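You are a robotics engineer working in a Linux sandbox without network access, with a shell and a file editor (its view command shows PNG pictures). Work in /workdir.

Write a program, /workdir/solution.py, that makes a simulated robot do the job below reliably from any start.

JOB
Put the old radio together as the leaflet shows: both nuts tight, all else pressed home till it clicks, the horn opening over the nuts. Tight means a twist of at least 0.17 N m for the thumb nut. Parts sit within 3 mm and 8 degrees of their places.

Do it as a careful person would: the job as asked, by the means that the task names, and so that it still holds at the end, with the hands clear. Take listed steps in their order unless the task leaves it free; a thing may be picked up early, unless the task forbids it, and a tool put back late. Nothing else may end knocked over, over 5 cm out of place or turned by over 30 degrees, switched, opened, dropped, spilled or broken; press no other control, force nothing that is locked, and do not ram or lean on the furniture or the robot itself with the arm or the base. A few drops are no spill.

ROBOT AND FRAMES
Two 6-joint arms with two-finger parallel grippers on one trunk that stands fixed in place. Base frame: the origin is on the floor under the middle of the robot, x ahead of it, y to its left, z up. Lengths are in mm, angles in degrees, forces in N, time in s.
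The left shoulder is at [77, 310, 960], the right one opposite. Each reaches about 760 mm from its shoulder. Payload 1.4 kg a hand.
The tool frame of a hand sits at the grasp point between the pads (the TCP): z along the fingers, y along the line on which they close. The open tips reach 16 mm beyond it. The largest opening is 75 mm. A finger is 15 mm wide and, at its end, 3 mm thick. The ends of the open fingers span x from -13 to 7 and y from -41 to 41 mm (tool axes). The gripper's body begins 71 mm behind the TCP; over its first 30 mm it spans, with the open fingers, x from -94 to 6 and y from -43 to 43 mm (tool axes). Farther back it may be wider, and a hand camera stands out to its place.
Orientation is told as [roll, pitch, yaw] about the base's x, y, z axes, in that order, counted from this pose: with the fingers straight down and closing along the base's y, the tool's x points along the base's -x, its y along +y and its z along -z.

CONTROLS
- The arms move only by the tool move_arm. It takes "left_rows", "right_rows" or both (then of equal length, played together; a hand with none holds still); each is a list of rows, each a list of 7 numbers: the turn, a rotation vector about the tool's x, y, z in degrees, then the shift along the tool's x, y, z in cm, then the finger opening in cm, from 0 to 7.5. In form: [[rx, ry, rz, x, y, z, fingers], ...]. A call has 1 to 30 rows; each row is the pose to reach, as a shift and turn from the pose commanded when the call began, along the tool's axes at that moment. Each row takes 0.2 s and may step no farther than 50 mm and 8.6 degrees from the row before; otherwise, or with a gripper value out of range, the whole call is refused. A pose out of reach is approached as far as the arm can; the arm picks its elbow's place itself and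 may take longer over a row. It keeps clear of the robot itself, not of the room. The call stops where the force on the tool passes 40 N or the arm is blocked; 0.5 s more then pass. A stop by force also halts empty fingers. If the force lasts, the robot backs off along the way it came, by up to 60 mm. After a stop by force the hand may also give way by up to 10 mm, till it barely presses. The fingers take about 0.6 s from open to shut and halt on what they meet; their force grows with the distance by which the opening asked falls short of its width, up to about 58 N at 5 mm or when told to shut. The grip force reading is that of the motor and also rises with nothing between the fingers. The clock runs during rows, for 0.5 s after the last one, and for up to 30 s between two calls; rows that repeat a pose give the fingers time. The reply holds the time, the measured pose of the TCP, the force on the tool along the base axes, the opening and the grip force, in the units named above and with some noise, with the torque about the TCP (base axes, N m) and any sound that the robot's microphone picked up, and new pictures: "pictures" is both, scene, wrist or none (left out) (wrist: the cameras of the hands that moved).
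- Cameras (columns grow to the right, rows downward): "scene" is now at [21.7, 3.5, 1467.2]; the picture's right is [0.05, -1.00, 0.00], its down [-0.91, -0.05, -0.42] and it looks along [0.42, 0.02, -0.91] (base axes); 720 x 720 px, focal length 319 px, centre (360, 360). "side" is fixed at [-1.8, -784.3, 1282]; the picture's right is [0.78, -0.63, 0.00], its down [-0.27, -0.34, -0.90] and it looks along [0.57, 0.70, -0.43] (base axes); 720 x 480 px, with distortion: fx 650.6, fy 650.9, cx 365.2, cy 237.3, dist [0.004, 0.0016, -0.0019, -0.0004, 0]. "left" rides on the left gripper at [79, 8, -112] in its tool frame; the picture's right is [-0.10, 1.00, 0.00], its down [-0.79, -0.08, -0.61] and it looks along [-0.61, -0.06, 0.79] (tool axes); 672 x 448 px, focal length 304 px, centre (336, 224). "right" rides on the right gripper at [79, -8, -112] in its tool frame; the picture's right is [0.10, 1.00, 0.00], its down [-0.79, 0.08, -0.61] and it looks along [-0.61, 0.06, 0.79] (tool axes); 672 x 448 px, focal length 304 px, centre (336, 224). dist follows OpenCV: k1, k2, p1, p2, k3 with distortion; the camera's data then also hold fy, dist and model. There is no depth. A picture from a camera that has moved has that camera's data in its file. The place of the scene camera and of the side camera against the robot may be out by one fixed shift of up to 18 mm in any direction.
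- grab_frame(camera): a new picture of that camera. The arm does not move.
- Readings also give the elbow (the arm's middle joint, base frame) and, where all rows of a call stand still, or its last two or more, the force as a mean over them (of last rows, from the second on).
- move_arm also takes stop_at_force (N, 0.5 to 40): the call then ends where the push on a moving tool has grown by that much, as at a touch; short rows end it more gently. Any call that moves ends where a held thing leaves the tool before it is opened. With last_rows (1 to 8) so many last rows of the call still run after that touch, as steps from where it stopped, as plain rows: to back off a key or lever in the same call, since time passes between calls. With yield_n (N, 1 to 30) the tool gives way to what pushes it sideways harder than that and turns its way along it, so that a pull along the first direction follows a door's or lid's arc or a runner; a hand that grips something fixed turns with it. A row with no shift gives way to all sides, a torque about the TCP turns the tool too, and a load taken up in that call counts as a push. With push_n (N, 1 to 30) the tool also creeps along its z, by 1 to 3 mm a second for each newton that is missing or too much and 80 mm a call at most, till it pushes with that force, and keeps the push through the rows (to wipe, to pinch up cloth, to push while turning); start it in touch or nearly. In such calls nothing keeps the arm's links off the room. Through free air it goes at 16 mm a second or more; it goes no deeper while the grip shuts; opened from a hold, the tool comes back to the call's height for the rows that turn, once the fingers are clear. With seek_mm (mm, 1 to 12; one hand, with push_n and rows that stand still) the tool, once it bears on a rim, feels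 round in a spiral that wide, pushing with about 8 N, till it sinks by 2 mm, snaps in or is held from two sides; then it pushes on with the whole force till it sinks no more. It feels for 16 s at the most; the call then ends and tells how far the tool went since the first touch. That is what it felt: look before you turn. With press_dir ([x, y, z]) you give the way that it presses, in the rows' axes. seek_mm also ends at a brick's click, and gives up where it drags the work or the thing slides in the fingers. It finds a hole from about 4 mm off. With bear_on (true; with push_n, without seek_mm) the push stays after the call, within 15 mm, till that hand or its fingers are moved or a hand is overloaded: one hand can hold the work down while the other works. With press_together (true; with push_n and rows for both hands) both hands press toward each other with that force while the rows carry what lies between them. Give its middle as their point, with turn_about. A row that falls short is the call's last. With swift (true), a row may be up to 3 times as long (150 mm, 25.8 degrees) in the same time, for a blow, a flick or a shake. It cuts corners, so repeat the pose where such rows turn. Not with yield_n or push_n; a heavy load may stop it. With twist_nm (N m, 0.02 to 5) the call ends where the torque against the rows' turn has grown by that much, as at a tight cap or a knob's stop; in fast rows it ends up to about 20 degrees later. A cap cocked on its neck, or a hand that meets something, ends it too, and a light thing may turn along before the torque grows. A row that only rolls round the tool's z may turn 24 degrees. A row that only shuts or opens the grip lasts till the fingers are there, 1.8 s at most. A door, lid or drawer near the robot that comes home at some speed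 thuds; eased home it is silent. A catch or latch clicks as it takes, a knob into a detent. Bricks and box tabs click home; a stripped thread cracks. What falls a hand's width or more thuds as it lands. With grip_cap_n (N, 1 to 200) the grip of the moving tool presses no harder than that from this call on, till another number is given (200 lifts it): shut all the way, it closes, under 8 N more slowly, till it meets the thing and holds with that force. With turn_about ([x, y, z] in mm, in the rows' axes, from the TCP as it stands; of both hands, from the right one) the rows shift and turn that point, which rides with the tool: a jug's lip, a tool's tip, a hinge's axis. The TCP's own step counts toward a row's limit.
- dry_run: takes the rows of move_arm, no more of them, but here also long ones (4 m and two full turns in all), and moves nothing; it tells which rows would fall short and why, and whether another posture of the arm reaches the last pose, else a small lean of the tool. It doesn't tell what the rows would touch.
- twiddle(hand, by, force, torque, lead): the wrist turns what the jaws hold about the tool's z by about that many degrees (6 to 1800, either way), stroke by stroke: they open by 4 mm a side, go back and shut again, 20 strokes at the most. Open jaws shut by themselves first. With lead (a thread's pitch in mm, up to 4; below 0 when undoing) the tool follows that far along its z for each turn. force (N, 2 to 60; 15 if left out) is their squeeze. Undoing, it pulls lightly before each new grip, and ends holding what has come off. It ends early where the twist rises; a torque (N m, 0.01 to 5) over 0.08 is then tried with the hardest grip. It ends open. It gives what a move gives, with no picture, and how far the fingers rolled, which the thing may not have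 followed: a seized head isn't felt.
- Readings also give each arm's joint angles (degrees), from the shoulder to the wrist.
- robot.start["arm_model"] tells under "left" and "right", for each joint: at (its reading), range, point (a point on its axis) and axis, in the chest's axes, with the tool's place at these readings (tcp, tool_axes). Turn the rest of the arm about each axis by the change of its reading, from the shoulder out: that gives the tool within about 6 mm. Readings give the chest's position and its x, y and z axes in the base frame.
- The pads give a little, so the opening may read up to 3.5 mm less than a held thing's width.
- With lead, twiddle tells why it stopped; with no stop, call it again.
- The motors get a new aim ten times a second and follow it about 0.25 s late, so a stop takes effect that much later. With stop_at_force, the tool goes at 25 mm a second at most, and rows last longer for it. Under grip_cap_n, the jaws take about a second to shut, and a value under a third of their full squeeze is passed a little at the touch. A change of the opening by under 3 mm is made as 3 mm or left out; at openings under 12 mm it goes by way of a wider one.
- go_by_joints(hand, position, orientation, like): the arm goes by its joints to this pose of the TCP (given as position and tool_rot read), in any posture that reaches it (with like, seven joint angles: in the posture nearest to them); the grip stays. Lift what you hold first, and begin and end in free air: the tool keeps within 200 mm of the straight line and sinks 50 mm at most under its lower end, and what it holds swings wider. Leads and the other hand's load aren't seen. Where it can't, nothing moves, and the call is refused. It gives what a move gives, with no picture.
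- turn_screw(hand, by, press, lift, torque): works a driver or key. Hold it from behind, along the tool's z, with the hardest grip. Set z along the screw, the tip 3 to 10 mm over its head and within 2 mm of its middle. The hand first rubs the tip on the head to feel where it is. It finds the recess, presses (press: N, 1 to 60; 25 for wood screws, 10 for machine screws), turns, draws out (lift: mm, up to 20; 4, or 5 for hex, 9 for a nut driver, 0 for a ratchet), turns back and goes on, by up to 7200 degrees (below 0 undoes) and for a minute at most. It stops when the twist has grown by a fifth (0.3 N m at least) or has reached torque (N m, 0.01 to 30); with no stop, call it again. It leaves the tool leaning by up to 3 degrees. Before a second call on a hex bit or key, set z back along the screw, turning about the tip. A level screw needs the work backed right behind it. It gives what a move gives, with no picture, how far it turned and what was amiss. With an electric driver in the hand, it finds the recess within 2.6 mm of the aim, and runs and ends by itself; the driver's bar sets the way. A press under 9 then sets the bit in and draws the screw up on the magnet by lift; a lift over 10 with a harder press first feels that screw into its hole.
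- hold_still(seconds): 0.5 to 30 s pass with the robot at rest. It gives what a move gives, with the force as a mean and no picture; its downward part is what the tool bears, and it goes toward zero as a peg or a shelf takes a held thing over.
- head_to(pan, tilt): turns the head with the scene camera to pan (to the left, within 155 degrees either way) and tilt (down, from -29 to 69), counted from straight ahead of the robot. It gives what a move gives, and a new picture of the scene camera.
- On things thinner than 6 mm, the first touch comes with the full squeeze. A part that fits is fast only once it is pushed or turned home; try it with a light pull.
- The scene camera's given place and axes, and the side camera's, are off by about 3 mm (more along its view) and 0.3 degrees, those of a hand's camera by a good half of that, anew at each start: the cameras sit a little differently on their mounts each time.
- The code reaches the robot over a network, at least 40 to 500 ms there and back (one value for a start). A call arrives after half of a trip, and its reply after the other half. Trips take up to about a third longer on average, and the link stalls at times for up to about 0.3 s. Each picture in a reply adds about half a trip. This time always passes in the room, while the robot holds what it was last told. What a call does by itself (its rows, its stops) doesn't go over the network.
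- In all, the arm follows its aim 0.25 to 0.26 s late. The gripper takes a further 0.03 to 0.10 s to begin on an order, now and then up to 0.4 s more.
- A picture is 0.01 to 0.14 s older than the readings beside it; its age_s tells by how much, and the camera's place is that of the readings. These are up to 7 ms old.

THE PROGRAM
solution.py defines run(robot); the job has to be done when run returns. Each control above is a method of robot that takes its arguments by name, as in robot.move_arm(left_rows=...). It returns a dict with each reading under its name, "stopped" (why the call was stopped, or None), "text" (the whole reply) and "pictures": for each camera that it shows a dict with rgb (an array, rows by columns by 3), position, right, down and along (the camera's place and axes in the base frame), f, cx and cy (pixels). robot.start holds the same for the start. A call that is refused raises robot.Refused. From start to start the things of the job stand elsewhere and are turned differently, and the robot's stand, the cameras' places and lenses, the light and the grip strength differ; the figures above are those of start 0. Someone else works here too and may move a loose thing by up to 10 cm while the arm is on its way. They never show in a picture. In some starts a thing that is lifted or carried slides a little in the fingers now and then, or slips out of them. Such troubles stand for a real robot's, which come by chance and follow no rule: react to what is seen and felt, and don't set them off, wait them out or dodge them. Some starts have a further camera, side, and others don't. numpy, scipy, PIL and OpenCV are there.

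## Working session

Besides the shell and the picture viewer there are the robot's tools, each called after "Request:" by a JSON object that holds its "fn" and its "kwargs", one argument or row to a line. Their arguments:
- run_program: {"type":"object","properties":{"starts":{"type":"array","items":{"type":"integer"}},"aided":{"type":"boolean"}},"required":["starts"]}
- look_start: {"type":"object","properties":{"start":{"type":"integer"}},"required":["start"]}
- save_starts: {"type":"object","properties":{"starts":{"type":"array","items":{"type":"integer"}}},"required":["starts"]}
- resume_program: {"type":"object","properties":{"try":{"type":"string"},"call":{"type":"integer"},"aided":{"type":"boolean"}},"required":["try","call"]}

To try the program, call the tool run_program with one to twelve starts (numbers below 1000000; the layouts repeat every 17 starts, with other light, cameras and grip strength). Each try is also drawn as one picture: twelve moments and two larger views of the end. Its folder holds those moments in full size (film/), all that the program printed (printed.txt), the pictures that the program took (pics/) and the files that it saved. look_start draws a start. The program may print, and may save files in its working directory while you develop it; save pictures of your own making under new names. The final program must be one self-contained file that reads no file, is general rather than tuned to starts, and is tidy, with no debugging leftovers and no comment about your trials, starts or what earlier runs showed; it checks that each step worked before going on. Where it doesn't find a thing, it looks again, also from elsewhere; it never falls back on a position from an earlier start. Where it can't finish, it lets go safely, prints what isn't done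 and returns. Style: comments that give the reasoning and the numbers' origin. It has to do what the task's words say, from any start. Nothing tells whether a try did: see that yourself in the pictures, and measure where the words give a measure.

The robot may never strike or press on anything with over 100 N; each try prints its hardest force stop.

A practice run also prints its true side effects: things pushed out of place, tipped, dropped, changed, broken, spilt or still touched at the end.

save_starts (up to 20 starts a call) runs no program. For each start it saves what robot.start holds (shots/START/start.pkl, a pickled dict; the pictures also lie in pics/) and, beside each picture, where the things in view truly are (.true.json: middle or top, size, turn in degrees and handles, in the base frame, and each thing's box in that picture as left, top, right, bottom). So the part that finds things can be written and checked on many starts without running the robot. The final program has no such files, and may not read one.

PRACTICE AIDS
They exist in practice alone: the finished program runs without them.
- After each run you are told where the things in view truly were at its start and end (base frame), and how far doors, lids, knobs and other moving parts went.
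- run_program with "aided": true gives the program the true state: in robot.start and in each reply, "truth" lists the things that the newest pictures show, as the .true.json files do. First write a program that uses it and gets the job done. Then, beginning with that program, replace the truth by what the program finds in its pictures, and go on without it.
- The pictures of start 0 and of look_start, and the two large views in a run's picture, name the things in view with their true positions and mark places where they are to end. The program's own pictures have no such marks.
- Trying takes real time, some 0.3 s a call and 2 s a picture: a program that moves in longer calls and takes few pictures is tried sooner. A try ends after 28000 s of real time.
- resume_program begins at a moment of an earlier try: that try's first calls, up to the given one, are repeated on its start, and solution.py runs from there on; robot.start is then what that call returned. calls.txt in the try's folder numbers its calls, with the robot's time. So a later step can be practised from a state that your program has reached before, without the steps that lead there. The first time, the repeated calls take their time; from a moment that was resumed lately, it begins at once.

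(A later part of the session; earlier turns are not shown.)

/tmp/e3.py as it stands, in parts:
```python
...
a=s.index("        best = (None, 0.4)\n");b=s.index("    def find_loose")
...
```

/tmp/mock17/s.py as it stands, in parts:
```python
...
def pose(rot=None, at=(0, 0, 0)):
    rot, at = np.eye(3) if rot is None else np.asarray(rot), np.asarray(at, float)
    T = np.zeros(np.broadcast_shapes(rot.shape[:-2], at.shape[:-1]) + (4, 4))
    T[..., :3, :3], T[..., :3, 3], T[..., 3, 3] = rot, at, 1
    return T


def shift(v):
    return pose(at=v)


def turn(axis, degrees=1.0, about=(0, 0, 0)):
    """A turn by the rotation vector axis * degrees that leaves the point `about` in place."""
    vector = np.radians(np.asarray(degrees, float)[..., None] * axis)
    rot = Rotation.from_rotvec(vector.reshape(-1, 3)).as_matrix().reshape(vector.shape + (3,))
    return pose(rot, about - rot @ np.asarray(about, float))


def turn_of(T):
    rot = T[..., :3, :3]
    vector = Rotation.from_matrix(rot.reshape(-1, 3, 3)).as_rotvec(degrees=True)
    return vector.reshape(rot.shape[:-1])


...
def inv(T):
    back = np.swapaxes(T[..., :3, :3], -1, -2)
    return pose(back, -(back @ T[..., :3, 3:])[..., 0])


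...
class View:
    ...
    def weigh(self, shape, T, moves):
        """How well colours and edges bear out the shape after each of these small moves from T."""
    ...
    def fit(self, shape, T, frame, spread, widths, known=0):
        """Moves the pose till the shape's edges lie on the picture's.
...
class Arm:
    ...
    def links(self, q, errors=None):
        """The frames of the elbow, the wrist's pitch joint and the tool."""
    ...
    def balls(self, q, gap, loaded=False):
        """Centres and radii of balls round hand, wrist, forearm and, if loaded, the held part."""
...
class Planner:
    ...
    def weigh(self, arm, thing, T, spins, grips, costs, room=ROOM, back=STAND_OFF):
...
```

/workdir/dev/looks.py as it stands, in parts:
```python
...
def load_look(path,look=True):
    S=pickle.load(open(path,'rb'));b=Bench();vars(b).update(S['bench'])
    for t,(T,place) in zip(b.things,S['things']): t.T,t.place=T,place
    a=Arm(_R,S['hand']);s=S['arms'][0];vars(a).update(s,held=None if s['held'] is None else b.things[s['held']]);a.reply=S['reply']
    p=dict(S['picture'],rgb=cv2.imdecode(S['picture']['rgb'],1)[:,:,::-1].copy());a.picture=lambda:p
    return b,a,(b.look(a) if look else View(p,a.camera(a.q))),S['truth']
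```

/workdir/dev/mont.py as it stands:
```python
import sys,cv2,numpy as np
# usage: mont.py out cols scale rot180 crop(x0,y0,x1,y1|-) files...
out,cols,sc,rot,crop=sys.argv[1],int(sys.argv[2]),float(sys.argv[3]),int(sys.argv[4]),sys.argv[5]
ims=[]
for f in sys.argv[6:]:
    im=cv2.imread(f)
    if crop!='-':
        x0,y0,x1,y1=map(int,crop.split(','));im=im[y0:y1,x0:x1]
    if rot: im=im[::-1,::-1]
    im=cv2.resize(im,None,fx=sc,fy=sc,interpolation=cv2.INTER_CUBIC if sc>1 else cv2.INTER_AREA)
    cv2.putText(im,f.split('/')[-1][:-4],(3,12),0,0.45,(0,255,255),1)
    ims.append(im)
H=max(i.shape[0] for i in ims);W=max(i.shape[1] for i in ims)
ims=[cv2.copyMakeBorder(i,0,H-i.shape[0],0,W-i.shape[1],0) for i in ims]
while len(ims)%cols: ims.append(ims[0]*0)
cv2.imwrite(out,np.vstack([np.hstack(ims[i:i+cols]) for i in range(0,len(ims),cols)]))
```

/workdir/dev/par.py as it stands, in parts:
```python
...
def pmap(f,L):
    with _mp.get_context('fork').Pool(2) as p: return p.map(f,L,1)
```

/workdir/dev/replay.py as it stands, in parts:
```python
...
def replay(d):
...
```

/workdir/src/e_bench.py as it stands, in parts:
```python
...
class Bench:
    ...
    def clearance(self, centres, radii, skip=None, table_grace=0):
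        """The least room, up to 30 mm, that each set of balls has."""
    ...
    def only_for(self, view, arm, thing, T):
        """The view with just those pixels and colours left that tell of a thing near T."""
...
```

View /workdir/v/a.png

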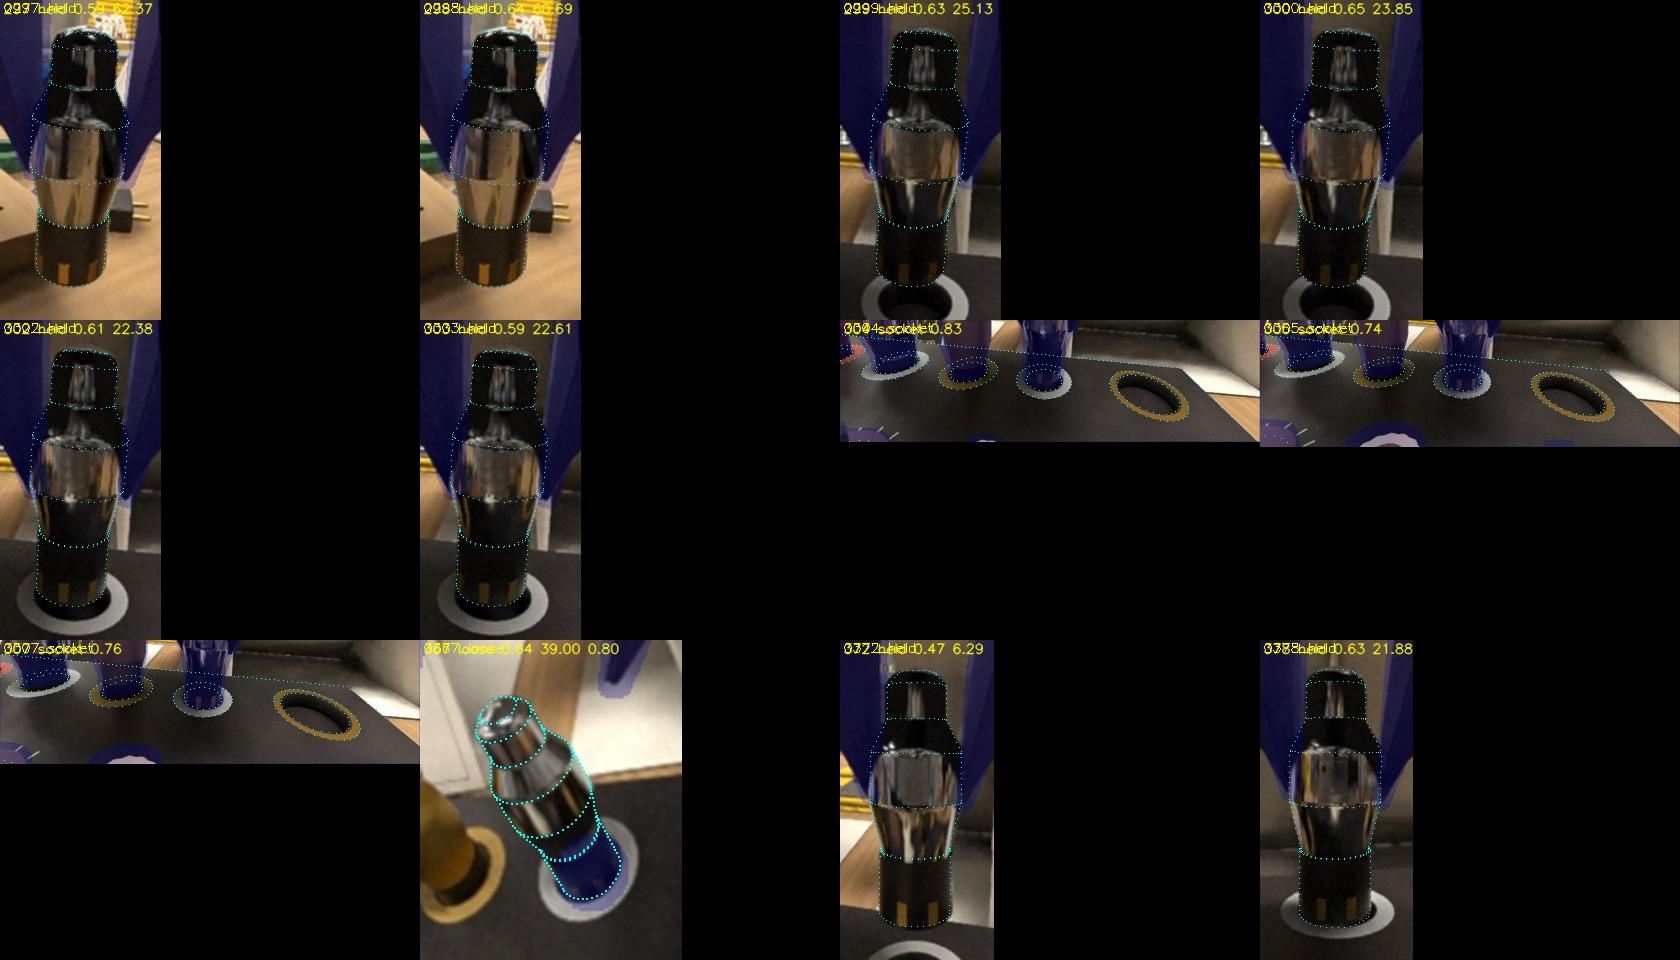

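```bash
cd /workdir; cat dev/looks.py; cat > /tmp/a.py <<'EOF'
exec(open('/workdir/dev/lib.py').read());exec(open('/workdir/dev/replay.py').read());exec(open('/workdir/dev/looks.py').read())
b,arm,view,d=load_look('runs/019_start36/looks/0070.pkl')[:4]
print(arm.q,arm.errors)
for q in (arm.q,np.array([36.7,63.5,51.1,14.1,74,-15.1])):
    print(q)
    c,r=arm.balls(q,22)
    room=b.clearance(c[:,None],r[:,None]);k=np.argsort(room)[:5];print(room[k],c[k],r[k])
    el,wr,tool=arm.links(q);print(el[:3,3],wr[:3,3],tool[:3,3])
EOF
python /tmp/a.py; grep -A18 "=== 71 " runs/019_start36/replies.txt | cut -c1-300; grep -A16 "=== 69 " runs/019_start36/replies.txt | cut -c1-300 | grep right
```

```text
"""saved hand looks -> bench, arm, view"""
exec(open('/workdir/dev/lib.py').read())
class _R: start={h+k:v for h in('left','right') for k,v in(('_tool_rot',[0,0,0]),('_position',[300,0,1000]))}
def load_look(path,look=True):
    S=pickle.load(open(path,'rb'));b=Bench();vars(b).update(S['bench'])
    for t,(T,place) in zip(b.things,S['things']): t.T,t.place=T,place
    a=Arm(_R,S['hand']);s=S['arms'][0];vars(a).update(s,held=None if s['held'] is None else b.things[s['held']]);a.reply=S['reply']
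    p=dict(S['picture'],rgb=cv2.imdecode(S['picture']['rgb'],1)[:,:,::-1].copy());a.picture=lambda:p
    return b,a,(b.look(a) if look else View(p,a.camera(a.q))),S['truth']
[ 36.41  63.94  46.99  18.38  16.41 -15.55] [ -0.69   0.16   0.36   2.41  -0.06   0.85   6.03 -10.44   7.03  -1.16  -0.03   3.86  -0.31   0.1    0.09]
[ 36.41  63.94  46.99  18.38  16.41 -15.55]
[16.25 19.21 19.4  20.02 21.04] [[497.37 -22.92 870.39]
 [569.51 113.81 844.35]
 [570.57 115.49 846.7 ]
 [571.62 117.17 849.04]
 [590.73 100.34 844.47]] [29.    1.57  1.57  1.57  1.57]
[ 275.08 -160.12 1082.34] [ 478.02  -14.18 1048.57] [576.   100.72 857.92]
[ 36.7  63.5  51.1  14.1  74.  -15.1]
[13.68 30.   30.   30.   30.  ] [[456.37  17.42 863.1 ]
 [442.55 170.21 908.48]
 [441.51 169.2  905.77]
 [421.11 162.96 919.4 ]
 [440.48 168.19 903.06]] [29.    1.57  1.57  1.57  1.57]
[ 273.58 -159.58 1084.17] [ 473.62  -14.18 1034.5 ] [437.36 153.32 915.98]
=== 71 move_arm {'right_rows': 11}
t: 185.1
left_position: [212.4, 516.3, 1038.5]
left_tool_rot: [-0.1, -10.0, 55.1]
left_ft_force: [-0.6, -0.7, -0.6]
left_wrist_torque: [-0.01, 0.01, 0.02]
left_finger_gap: 22.8
left_grasp_force: 0.0
left_joint angles: [-54.9, 0.3, 0.0, 90.0, 79.7, 90.0, 0.2]
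left_elbow: [72.1, 316.9, 1224.1]
right_position: [570.4, 123.5, 849.0]
right_tool_rot: [-3.5, -52.9, 61.3]
right_ft_force: [7.1, 6.0, -0.9]
right_wrist_torque: [0.02, 0.04, -0.03]
right_finger_gap: 22.3
right_grasp_force: 56.8
right_joint angles: [36.7, 63.5, 0.0, 51.1, 14.1, 74.0, -15.1]
right_elbow: [264.9, -146.9, 1078.0]
right joints allow a turn about the tool's z of: [130.0, -100.0]
=== 69 move_arm {'right_rows': 14}
right_position: [573.1, 122.7, 861.6]
right_tool_rot: [-3.3, -52.5, 61.4]
right_ft_force: [-6.8, -5.3, -0.3]
right_wrist_torque: [0.0, -0.03, 0.05]
right_finger_gap: 22.3
right_grasp_force: 56.7
right_joint angles: [36.4, 63.9, 0.0, 47.1, 18.3, 73.6, -15.5]
```

```bash
cd /workdir; awk '/STEP 9 /{f=1} /STEP 10 /{f=0} f' runs/019_start36/log.txt | grep -vE "wring|  look" | awk '!/ loose /{print} / loose /{if($4>0.8)print}' | cut -c1-150 | grep -v "^ *[0-9.]* *light" | head -100
```

```text
1826.2 STEP 9 green coil
1834.0 survey #317 cabinet [533.8  20.9 810.2] [ -0.    0.  177.7] []
1837.9    loose #320 0.83 354.71 1.00 [360.8 370.9 753.6] z [-0.15, -0.99, -0.03]
1838.0    loose #321 0.82 354.02 0.90 [360.7 371.  753.8] z [-0.15, -0.99, -0.03]
1838.9    loose #329 0.86 375.43 0.80 [361.8 370.5 750.5] z [-0.14, -0.99, -0.04]
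1839.0    loose #330 0.85 376.07 0.80 [361.8 370.4 749.7] z [-0.14, -0.99, -0.03]
1841.2 PLAN green coil L grip 107 at [12. -0. 12.] z [-1.0, 0.0, -0.0] cost 20.9 take 3.7 put 3.1 spare
1845.0    loose #333 0.84 [362.  372.2 752.6] z [-0.15, -0.99, -0.03]
1845.0   take green coil [-1.4 -1.   1.1] [-0.1  0.  -0.1]
1846.2   at grip green coil [-1.6 -1.8 -0.7] [ 0.4  0.1 -0.1]
1847.0   at grip green coil [-0.6 -0.3 -0.1] [ 0.1 -0.2  0.1]
1847.8   gripped left gap 30.7 green coil 32
1850.1    held #334 0.83 400.60 [365.  372.5 789.3] z [-0.16, -0.99, -0.03]
1854.6    held #335 0.86 388.74 [391.3  31.7 791.2] z [-0.5, -0.86, -0.01]
1857.0   laid left gap 30.7 [-9.8 -1.3  3. ] [-0.2  0.6  0.1] [-0.3  0.5 -0.4 -0.3  0.7 -0.3]
1861.1    loose #337 0.81 164.68 0.54 [362.4 128.  749.6] z [0.9, -0.43, 0.02]
1861.3    loose #338 0.88 384.36 1.00 [389.4  34.5 754.3] z [-0.5, -0.87, -0.02]
1861.5    loose #339 0.87 383.48 0.90 [389.6  34.4 754.1] z [-0.5, -0.87, -0.02]
1861.6    loose #340 0.87 382.14 0.90 [389.6  34.5 754.3] z [-0.5, -0.87, -0.02]
1862.5 PLAN green coil R grip 242 at [11.4 -2.7 54.3] z [-0.87, 0.32, -0.38] cost 6.2 take 3.9 put 2.3 final
1869.2    loose #347 0.87 [385.   41.9 753.2] z [-0.48, -0.88, -0.02]
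1869.2   take green coil [-5.9  2.3  4.8] [-0.4  0.1 -0.9]
1870.5   at grip green coil [ 1.7 -0.6  1.7] [-0.2 -0.   0.3]
1871.4   at grip green coil [-0.5 -1.5  1. ] [ 0.4 -0.  -0.8]
1872.3   gripped right gap 49.9 green coil 51
1874.8    held #348 0.71 261.56 [383.   46.6 785.4] z [-0.47, -0.88, -0.03]
1874.9    held #349 0.79 262.71 [378.6  49.9 785.2] z [-0.39, -0.92, -0.04]
1881.5    held #350 0.75 266.79 [ 573.1 -121.   822.5] z [-0.01, 0.02, 1.0]
1881.6    held #351 0.75 275.16 [ 571.7 -120.8  821.8] z [0.04, 0.02, 1.0]
1882.1    socket #352 0.85 [534.1  22.2 810.6] z [-0.01, -0.02, 1.0]
1882.1   line up right gap 49.9 [ 1.2  3.7 11.2] [-0.3 -2.2  0.9] [-1.3 -0.6 -2. ] [ 0.7  1.2 -0.4]
1886.4    held #353 0.79 254.39 [ 568.9 -119.9  810.5] z [-0.01, -0.03, 1.0]
1886.5    held #354 0.75 260.53 [ 571.4 -119.9  809.6] z [-0.04, -0.02, 1.0]
1886.7    socket #355 0.97 [533.4  22.1 808.6] z [-0.0, 0.0, 1.0]
1886.7   line up right gap 49.9 [ 0.4 -0.6 -1.3] [ 0.4  1.7 -0.4] [-1.2 -0.7 -1.5] [ 0.3  0.  -0.1]
1886.7   lined up: tilt 70 eye [ 92.3  70.9 155. ] gap 49.9
1886.7 STATE lined9 call 685
1890.6     dip [0. 0.] -> [ 0.9  1.2 -1.2] turn [ 0.9 -1.   1. ] F [-2.8, -0.3, 4.9] T [-0.04, 0.04, -0.04] lag [ 0.   0.4  0.4 -0.1 -1.1  0. ] 
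1895.0     dip [1.7 0. ] -> [ 1.8  3.1 -1.2] turn [ 1.  -1.4  1.1] F [-3.0, -0.3, 4.4] T [-0.03, 0.05, -0.05] lag [-0.   0.3  0.3  0.5 -1.2  0. ] 
1902.3     dip [-1.7  0. ] -> [ 0.3 -0.7 -1. ] turn [ 0.9 -1.1  1. ] F [0.0, 0.0, 4.3] T [-0.01, 0.06, -0.02] lag [ 0.1  0.4  0.4 -0.  -1.2  0.1] 
1907.2     dip [0.9 1.5] -> [ 0.1  3.  -1.1] turn [ 1.2 -1.1  1. ] F [-3.2, 0.2, 4.4] T [-0.04, 0.05, -0.04] lag [ 0.   0.2  0.3  0.6 -1.3 -0.4] 
1911.5    held #356 0.77 259.26 [ 569.  -119.9  811.7] z [0.0, -0.0, 1.0]
1911.6    held #357 0.78 272.92 [ 569.3 -119.7  811. ] z [0.01, 0.0, 1.0]
1911.7    socket #358 0.94 [533.1  22.1 808.7] z [-0.01, 0.0, 1.0]
1911.7   line up right gap 49.9 [ 0.4 -0.4 -0.6] [-0.4  0.2  0.3] [-1.2 -0.8 -0.9] [ 0.4 -0.1 -0.1]
1911.7   lined up: tilt 68 eye [ 90.2  67.8 157.9] gap 49.9
1915.6     dip [-0.9 -1.5] -> [ 1.1 -0.9 -1.4] turn [ 0.5 -0.7  0.6] F [-3.2, -0.5, 4.4] T [-0.04, 0.03, 0.02] lag [-0.   0.8  0.  -0.5 -0.6  0. ] 
1920.0     dip [-0.8  1.5] -> [-0.6  0.3 -1.5] turn [ 0.6 -1.1  0.3] F [-0.5, -0.1, 3.3] T [-0.03, -0.03, -0.01] lag [-0.   0.8 -0.5  0.9 -0.4 -0.5] 
1924.2     dip [ 0.9 -1.5] -> [ 3.   0.5 -1.6] turn [ 0.5 -1.1  0.5] F [0.7, -1.5, 3.8] T [-0.03, 0.03, 0.0] lag [-0.   0.7 -0.2  0.4 -0.5 -0.2] 
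1928.8     dip [2.5 1.4] -> [ 1.2  3.3 -1.4] turn [ 0.7 -1.2  0.4] F [-1.9, 0.8, 4.0] T [-0.05, 0.03, -0.02] lag [ 0.   0.6 -0.4  1.1 -0.6 -0.6] 
1932.2    held #359 0.72 257.63 [ 568.4 -119.5  811.2] z [-0.01, 0.0, 1.0]
1932.3    held #360 0.77 265.91 [ 568.5 -119.1  810.2] z [0.01, 0.01, 1.0]
1932.4    socket #361 0.95 [533.3  22.3 809. ] z [-0.01, 0.0, 1.0]
1932.4   line up right gap 49.9 [ 0.2 -1.1 -1.2] [ 0.4 -0.2 -0.4] [-1.4 -0.6 -0.8] [ 0.3 -0.1 -0.1]
1932.4   lined up: tilt 68 eye [ 92.3  66.3 157.6] gap 49.9
1936.5     dip [-2.5 -1.5] -> [ 2.7 -1.9 -1.7] turn [ 0.7 -1.3  0.6] F [-5.0, -0.1, 4.6] T [0.02, -0.01, -0.02] lag [-0.   0.4  0.2  0.6 -0.6 -0.3] 
1941.0     dip [0.  2.9] -> [-1.7  1.9 -1.5] turn [ 0.6 -1.1  0.5] F [-0.1, -0.2, 3.8] T [-0.08, 0.1, -0.05] lag [-0.   0.7 -0.3  0.6 -0.6 -0.3] 
1945.6     dip [-0.  -2.9] -> [ 4.8 -1.2 -1.4] turn [ 0.6 -1.3  0.5] F [-3.1, -0.3, 4.0] T [-0.02, 0.05, -0.06] lag [ 0.   0.5 -0.   0.7 -0.6 -0.3] 
1950.0     dip [-2.5  1.4] -> [-0.7 -1.5 -1.7] turn [ 0.5 -0.9  0.6] F [-3.7, 1.6, 3.6] T [-0.03, 0.04, -0.05] lag [ 0.1  0.5  0.3 -0.3 -0.6  0.1] 
1953.8    held #362 0.76 264.81 [ 569.7 -120.3  813.5] z [-0.0, 0.0, 1.0]
1953.9    held #363 0.78 270.12 [ 568.3 -119.7  812.7] z [0.05, 0.0, 1.0]
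1954.0    socket #364 0.88 [533.7  22.2 809.4] z [-0.01, 0.0, 1.0]
1954.0   line up right gap 49.9 [ 0.9 -0.   0.5] [-0.5 -0.  -0.1] [-1.2 -0.3 -0.2] [ 0.5 -0.1 -0.1]
1954.0   lined up: tilt 68 eye [ 89.7  67.8 159.5] gap 49.9
1958.6     dip [ 2.5 -1.5] -> [ 3.6  2.3 -2. ] turn [ 1.  -1.2  0.8] F [-3.8, -0.2, 4.3] T [0.01, 0.0, -0.09] lag [ 0.1  0.3  0.   0.9 -1.1 -0.3] 
1963.6     dip [3.4 0. ] -> [ 2.9  3.6 -2.1] turn [ 0.8 -1.2  0.6] F [-3.8, 0.6, 3.9] T [-0.02, -0.01, -0.03] lag [ 0.   0.4 -0.2  1.1 -0.8 -0.4] 
1968.0     dip [-3.4  0. ] -> [-0.5 -2.2 -2.4] turn [ 0.8 -1.3  1. ] F [-4.1, -0.6, 4.9] T [-0.06, 0.02, -0.03] lag [ 0.   0.2  0.4  0.1 -1.1  0.3] 
1972.8     dip [1.7 2.9] -> [-1.5  3.6 -1.9] turn [ 0.9 -1.   0.9] F [-5.8, -1.4, 2.8] T [-0.03, 0.03, 0.0] lag [ 0.1  0.4  0.1  0.2 -1.  -0.1] 
1977.0    held #365 0.76 263.21 [ 569.7 -119.3  812.6] z [-0.01, 0.0, 1.0]
1977.1    held #366 0.77 268.96 [ 570.1 -119.2  811.8] z [0.0, 0.01, 1.0]
1977.2    socket #367 0.95 [533.4  22.  809. ] z [-0.01, 0.0, 1.0]
1977.2   line up right gap 49.9 [-0.3 -0.  -0. ] [ 0.1  0.  -0.3] [-1.1 -0.5 -0.6] [ 0.4 -0.1 -0.1]
1977.2   lined up: tilt 68 eye [ 91.   66.7 158.1] gap 49.9
1983.0     dip [-1.7 -2.9] -> [ 2.7 -1.9 -1.6] turn [ 0.9 -1.2  0.7] F [0.0, -0.8, 4.3] T [-0.04, 0.06, -0.01] lag [ 0.   0.4 -0.1  0.8 -0.9 -0.3] 
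1989.0     dip [-1.7  2.9] -> [-3.3  0.6 -1.8] turn [ 0.7 -1.1  1. ] F [-1.7, -0.6, 3.9] T [-0.05, 0.06, -0.02] lag [ 0.   0.5  0.2 -0.2 -1.   0.4] 
1993.4     dip [ 1.7 -2.9] -> [ 3.8  0.7 -1.9] turn [ 0.7 -1.2  0.9] F [-2.3, -0.1, 4.3] T [-0.03, 0.06, -0.02] lag [ 0.   0.5 -0.   0.2 -0.9  0.2] 
1993.4   SETBACK it did not find its hole
1996.7    held #368 0.75 264.39 [ 574.8 -119.4  842.8] z [-0.04, -0.01, 1.0]
1996.9    held #369 0.81 272.26 [ 576.3 -118.9  841.7] z [-0.05, -0.01, 1.0]
2006.4    held #370 0.85 222.90 [ 604.  -186.2  789.1] z [-0.94, -0.35, -0.02]
2010.0   laid right gap 49.9 [ 2.2 -3.1 -3.4] [-0.2 -0.2 -0. ] [-0.   0.4 -0.  -0.   0.   0.2]
2019.2 survey #371 cabinet [533.8  20.9 810.2] [ -0.    0.  177.7] []
2026.8    loose #384 0.89 346.57 1.00 [ 602.8 -182.8  753.5] z [-0.89, -0.46, -0.02]
2027.0    loose #385 0.89 351.19 0.90 [ 602.8 -182.8  753.3] z [-0.89, -0.46, -0.02]
2027.8 PLAN green coil R grip 185 at [10.5 -0.  57.2] z [-0.77, 0.0, -0.64] cost 7.3 take 3.9 put 3.1 final
2033.1    loose #393 0.92 [ 605.4 -180.9  752.2] z [-0.89, -0.46, -0.02]
2033.1   take green coil [-1.6  0.7  3. ] [ 0.3 -0.   0.1]
2034.9   at grip green coil [2.5 0.9 1.5] [0.  0.2 0.7]
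2035.7   at grip green coil [-0.3  0.1  0.1] [-0.2 -0.3 -0.5]
2037.3   gripped right gap 49.7 green coil 51
2040.3    held #394 0.84 199.69 [ 608.2 -181.1  785.5] z [-0.89, -0.45, -0.03]
2048.1    held #395 0.74 240.35 [ 569.4 -119.7  825.4] z [-0.02, 0.01, 1.0]
2048.2    held #396 0.74 243.42 [ 569.6 -119.4  825.4] z [-0.02, 0.0, 1.0]
2048.3    socket #397 0.99 [532.4  22.3 807.8] z [-0.01, -0.0, 1.0]
2048.3   line up right gap 49.7 [ 0.5  0.5 14.5] [ 0.4 -0.5  0.9] [-1.4 -1.2 -2.3] [0.5 0.1 0.1]
2052.6    held #398 0.76 232.45 [ 570.9 -119.7  812.6] z [-0.02, -0.0, 1.0]
2052.7    held #399 0.73 227.65 [ 570.9 -119.3  810.8] z [-0.01, 0.0, 1.0]
2052.8    socket #400 0.97 [531.9  22.2 808. ] z [-0.01, -0.0, 1.0]
2052.8   line up right gap 49.7 [0.4 2.1 1.3] [ 0.4  0.2 -0.2] [-1.4 -1.4 -2. ] [0.5 0.  0.2]
2052.8   lined up: tilt 50 eye [  6.8  45.5 200.6] gap 49.7
```

```bash
cd /workdir; python dev/mont.py v/a.png 4 1 0 - runs/019_start36/o/03{48,49,53,54,55,56,57,58,98,99}_* runs/019_start36/o/0400_*; grep -n "look" runs/019_start36/log.txt | awk '$2>1880 && $2<1915'
```

```text
(no output)
```

View /workdir/v/a.png

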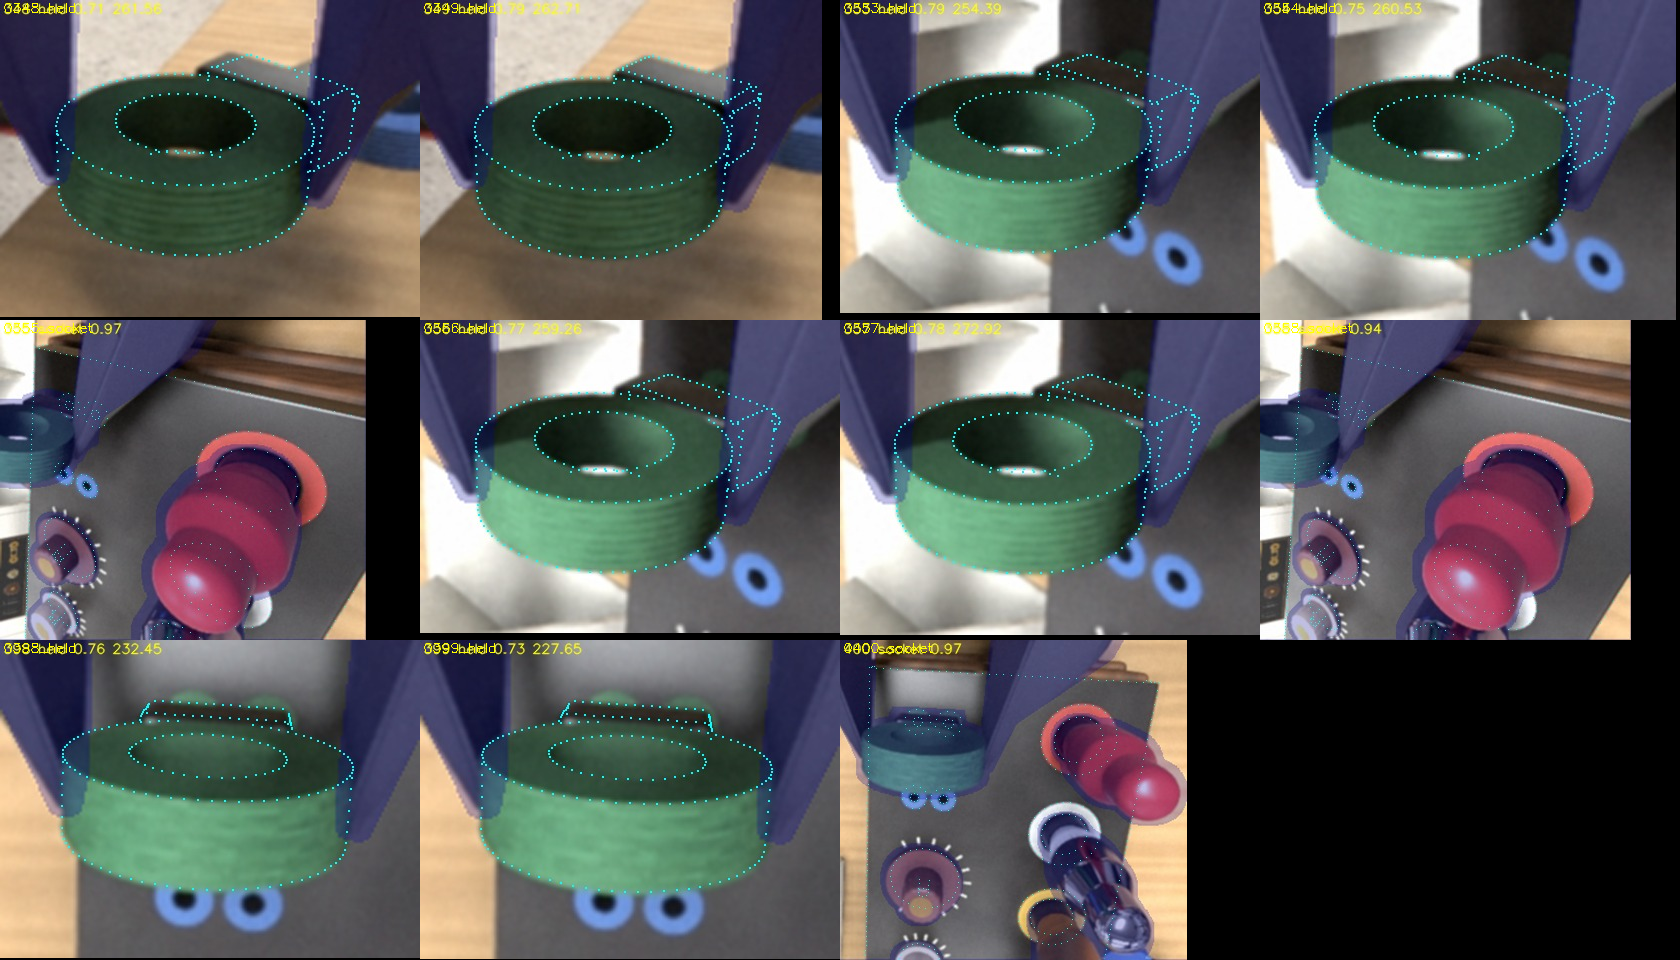

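```bash
cd /workdir; cat > dev/t32.py <<'EOF'
import os;os.environ['OMP_NUM_THREADS']='1';os.environ['OPENBLAS_NUM_THREADS']='1'
exec(open('/workdir/dev/looks.py').read());from par import pmap
J=[]
for d in sorted(glob.glob('/workdir/runs/01[6-9]_*')+glob.glob('/workdir/runs/02*')):
    last=None
    for f in sorted(glob.glob(d+'/looks/*.pkl')):
        S=pickle.load(open(f,'rb'));a=S['arms'][0]
        if a['held'] in (9,10) and S['reply'][S['hand']+'_finger_gap']>45:
            key=(a['held'],a['taken'][1].tobytes())
            if key!=last: J.append(f);n=0
            elif n==0: J.append(f);n=1
            last=key
def one(f):
    b,arm,view,_=load_look(f);shape=arm.held.kind.shape
    v=b.only_for(view,arm,arm.held,arm.part);T0=arm.tool()@arm.anchor;pinch=arm.tool()@shift(5*Z)
    closing=arm.anchor[1,:3];slant=np.degrees(np.arctan2(closing[2],closing[1]));slant=(slant+90)%180-90
    R=[]
    for roll in range(-14,15,2):
        T=T0@turn(X,roll,(0,0,51));T,found,_=v.fit(shape,T,pinch,(1,1.5,1,1,.5,1),(2,1.5,1,1,.8))
        R.append((found,v.weigh(shape,T,pose()[None])[0],turn_of(inv(T0)@T)[0]))
    R=np.array(R);k=R[:,0].argmax();j=R[:,1].argmax()
    print(f[14:],'gap %.1f slant %5.1f'%(arm.opening,slant),'at0 %.2f %.0f'%tuple(R[7,:2]),'| by found %.2f %.0f roll %.1f'%tuple(R[k]),'| by score %.2f %.0f roll %.1f'%tuple(R[j]),flush=True)
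pmap(one,J)
EOF
python dev/t32.py | sort
```

```text
016_start0/looks/1095.pkl gap 49.6 slant   0.0 at0 0.90 231 | by found 0.91 225 roll -0.2 | by score 0.90 233 roll 0.9
016_start0/looks/1097.pkl gap 49.6 slant   0.0 at0 0.87 268 | by found 0.87 267 roll 0.4 | by score 0.86 269 roll 0.8
016_start3/looks/0617.pkl gap 49.7 slant   0.0 at0 0.83 328 | by found 0.85 323 roll -0.8 | by score 0.83 328 roll -0.6
016_start3/looks/0619.pkl gap 49.7 slant   0.0 at0 0.92 306 | by found 0.93 306 roll -0.2 | by score 0.93 306 roll -0.2
016_start3/looks/0657.pkl gap 49.7 slant   0.0 at0 0.75 343 | by found 0.75 343 roll 0.8 | by score 0.75 343 roll 0.8
016_start3/looks/0660.pkl gap 49.7 slant   0.0 at0 0.73 79 | by found 0.82 78 roll 0.1 | by score 0.73 79 roll 0.7
016_start5/looks/1050.pkl gap 49.8 slant   0.0 at0 0.85 311 | by found 0.85 314 roll -0.8 | by score 0.85 314 roll -0.8
016_start5/looks/1052.pkl gap 49.8 slant   0.0 at0 0.89 325 | by found 0.91 324 roll -0.8 | by score 0.90 328 roll -0.4
016_start5/looks/1088.pkl gap 49.8 slant   0.0 at0 0.84 339 | by found 0.84 339 roll 0.1 | by score 0.84 339 roll 0.1
016_start5/looks/1091.pkl gap 49.8 slant   0.0 at0 0.76 210 | by found 0.77 214 roll -0.1 | by score 0.77 214 roll -0.1
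016_start8/looks/0776.pkl gap 49.2 slant -20.0 at0 0.84 320 | by found 0.87 319 roll 0.8 | by score 0.84 320 roll 0.5
016_start8/looks/0778.pkl gap 49.2 slant -20.0 at0 0.92 310 | by found 0.92 312 roll 0.2 | by score 0.92 312 roll 0.2
016_start8/looks/0818.pkl gap 48.8 slant -20.0 at0 0.80 305 | by found 0.80 305 roll 1.1 | by score 0.75 308 roll 0.7
016_start8/looks/0820.pkl gap 48.8 slant -20.0 at0 0.78 92 | by found 0.81 88 roll 1.3 | by score 0.78 92 roll 0.7
018_start0/looks/0056.pkl gap 49.6 slant   0.0 at0 0.79 333 | by found 0.80 335 roll 2.4 | by score 0.80 335 roll 2.4
018_start0/looks/0058.pkl gap 49.6 slant   0.0 at0 0.84 314 | by found 0.85 317 roll 2.0 | by score 0.85 317 roll 2.0
018_start0/looks/0084.pkl gap 49.6 slant   0.0 at0 0.85 324 | by found 0.86 324 roll 1.5 | by score 0.85 324 roll 1.0
018_start0/looks/0086.pkl gap 49.6 slant   0.0 at0 0.85 338 | by found 0.85 333 roll 1.3 | by score 0.85 338 roll 1.2
018_start0/looks/0099.pkl gap 49.5 slant   0.0 at0 0.81 320 | by found 0.81 320 roll -0.2 | by score 0.79 321 roll -0.7
018_start0/looks/0102.pkl gap 49.5 slant   0.0 at0 0.89 107 | by found 0.89 107 roll -0.5 | by score 0.85 107 roll -1.0
018_start11/looks/0075.pkl gap 49.7 slant   0.0 at0 0.86 330 | by found 0.86 337 roll -0.2 | by score 0.86 337 roll -0.2
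018_start11/looks/0077.pkl gap 49.7 slant   0.0 at0 0.86 329 | by found 0.86 327 roll 0.2 | by score 0.86 329 roll 0.0
018_start11/looks/0137.pkl gap 50.1 slant -40.0 at0 0.51 176 | by found 0.52 180 roll -1.0 | by score 0.52 180 roll -1.0
018_start11/looks/0139.pkl gap 50.1 slant -41.0 at0 0.84 262 | by found 0.84 262 roll -0.1 | by score 0.83 266 roll -0.0
018_start11/looks/0168.pkl gap 49.5 slant   0.0 at0 0.70 323 | by found 0.70 323 roll 0.8 | by score 0.66 325 roll 1.1
018_start11/looks/0171.pkl gap 49.5 slant   0.0 at0 0.47 199 | by found 0.48 201 roll 1.7 | by score 0.48 201 roll 1.7
018_start15/looks/0043.pkl gap 49.8 slant   0.0 at0 0.80 273 | by found 0.80 273 roll -0.3 | by score 0.80 273 roll -0.3
018_start15/looks/0045.pkl gap 49.8 slant   0.0 at0 0.84 314 | by found 0.84 312 roll -0.1 | by score 0.84 314 roll -0.0
018_start15/looks/0057.pkl gap 49.8 slant   0.0 at0 0.75 305 | by found 0.77 305 roll -1.0 | by score 0.76 305 roll -0.6
018_start15/looks/0059.pkl gap 49.8 slant   0.0 at0 0.88 279 | by found 0.89 278 roll 0.0 | by score 0.87 282 roll 0.5
018_start15/looks/0093.pkl gap 48.5 slant  20.0 at0 0.89 339 | by found 0.89 338 roll 0.9 | by score 0.89 340 roll 0.8
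018_start15/looks/0095.pkl gap 48.5 slant  20.0 at0 0.80 315 | by found 0.82 316 roll 0.6 | by score 0.80 316 roll 1.2
018_start15/looks/0107.pkl gap 49.8 slant   0.0 at0 0.74 333 | by found 0.74 333 roll 0.8 | by score 0.74 333 roll 0.8
018_start15/looks/0110.pkl gap 49.8 slant   0.0 at0 0.92 106 | by found 0.92 106 roll 1.0 | by score 0.92 106 roll 1.0
018_start9/looks/0042.pkl gap 49.0 slant  20.0 at0 0.84 332 | by found 0.85 328 roll -0.2 | by score 0.84 332 roll 0.1
018_start9/looks/0045.pkl gap 49.0 slant  20.0 at0 0.84 302 | by found 0.87 303 roll 0.1 | by score 0.87 303 roll 0.1
018_start9/looks/0084.pkl gap 49.6 slant   0.0 at0 0.82 329 | by found 0.82 329 roll 0.1 | by score 0.77 329 roll -0.3
018_start9/looks/0087.pkl gap 49.6 slant   0.0 at0 0.81 67 | by found 0.81 67 roll 0.3 | by score 0.72 71 roll -0.7
019_start34/looks/0579.pkl gap 49.6 slant   0.0 at0 0.76 327 | by found 0.76 327 roll 0.0 | by score 0.76 327 roll 0.0
019_start34/looks/0582.pkl gap 49.6 slant   0.0 at0 0.50 200 | by found 0.50 200 roll -0.2 | by score 0.49 204 roll -0.4
019_start34/looks/0609.pkl gap 49.6 slant   0.0 at0 0.85 332 | by found 0.86 331 roll -2.0 | by score 0.85 332 roll -1.8
019_start34/looks/0611.pkl gap 49.6 slant   0.0 at0 0.86 90 | by found 0.90 93 roll -2.7 | by score 0.89 95 roll -2.1
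019_start35/looks/0479.pkl gap 49.1 slant  40.0 at0 0.83 316 | by found 0.87 313 roll 2.7 | by score 0.83 316 roll 2.1
019_start35/looks/0481.pkl gap 49.1 slant  40.0 at0 0.85 342 | by found 0.87 339 roll 2.5 | by score 0.85 342 roll 2.1
019_start35/looks/0578.pkl gap 48.9 slant  20.0 at0 0.85 322 | by found 0.85 322 roll -0.8 | by score 0.85 322 roll -0.8
019_start35/looks/0580.pkl gap 48.9 slant  20.0 at0 0.74 238 | by found 0.74 238 roll -0.7 | by score 0.72 240 roll -0.8
019_start35/looks/0606.pkl gap 48.4 slant  20.0 at0 0.85 335 | by found 0.85 335 roll 0.3 | by score 0.85 335 roll 0.3
019_start35/looks/0609.pkl gap 48.4 slant  20.0 at0 0.79 88 | by found 0.82 90 roll 0.6 | by score 0.82 90 roll 0.6
019_start36/looks/0681.pkl gap 49.9 slant  40.0 at0 0.73 262 | by found 0.83 265 roll 8.5 | by score 0.82 268 roll 6.8
019_start36/looks/0683.pkl gap 49.9 slant  40.0 at0 0.74 266 | by found 0.82 280 roll 6.1 | by score 0.82 280 roll 6.1
019_start36/looks/0730.pkl gap 49.7 slant   0.0 at0 0.84 200 | by found 0.87 205 roll 1.7 | by score 0.87 205 roll 1.7
019_start36/looks/0732.pkl gap 49.7 slant   0.0 at0 0.73 241 | by found 0.73 237 roll 1.5 | by score 0.73 241 roll 0.8
019_start36/looks/0759.pkl gap 49.7 slant   0.0 at0 0.94 343 | by found 0.94 339 roll 0.4 | by score 0.93 346 roll 0.7
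019_start36/looks/0761.pkl gap 49.7 slant   0.0 at0 0.89 349 | by found 0.90 349 roll 0.9 | by score 0.89 349 roll 0.7
019_start36/looks/0773.pkl gap 49.7 slant   0.0 at0 0.85 330 | by found 0.85 330 roll -0.6 | by score 0.77 336 roll -0.8
019_start36/looks/0775.pkl gap 49.7 slant   0.0 at0 0.73 68 | by found 0.77 67 roll -0.7 | by score 0.50 68 roll -9.3
019_start37/looks/0721.pkl gap 48.6 slant  20.0 at0 0.84 338 | by found 0.86 338 roll 1.2 | by score 0.84 338 roll 1.0
019_start37/looks/0724.pkl gap 48.6 slant  20.0 at0 0.77 218 | by found 0.78 214 roll 1.4 | by score 0.77 218 roll 1.3
019_start37/looks/0764.pkl gap 48.6 slant  20.0 at0 0.87 332 | by found 0.88 331 roll 0.6 | by score 0.87 332 roll 0.3
019_start37/looks/0767.pkl gap 48.6 slant  20.0 at0 0.76 70 | by found 0.79 71 roll 0.6 | by score 0.79 71 roll 0.6
```

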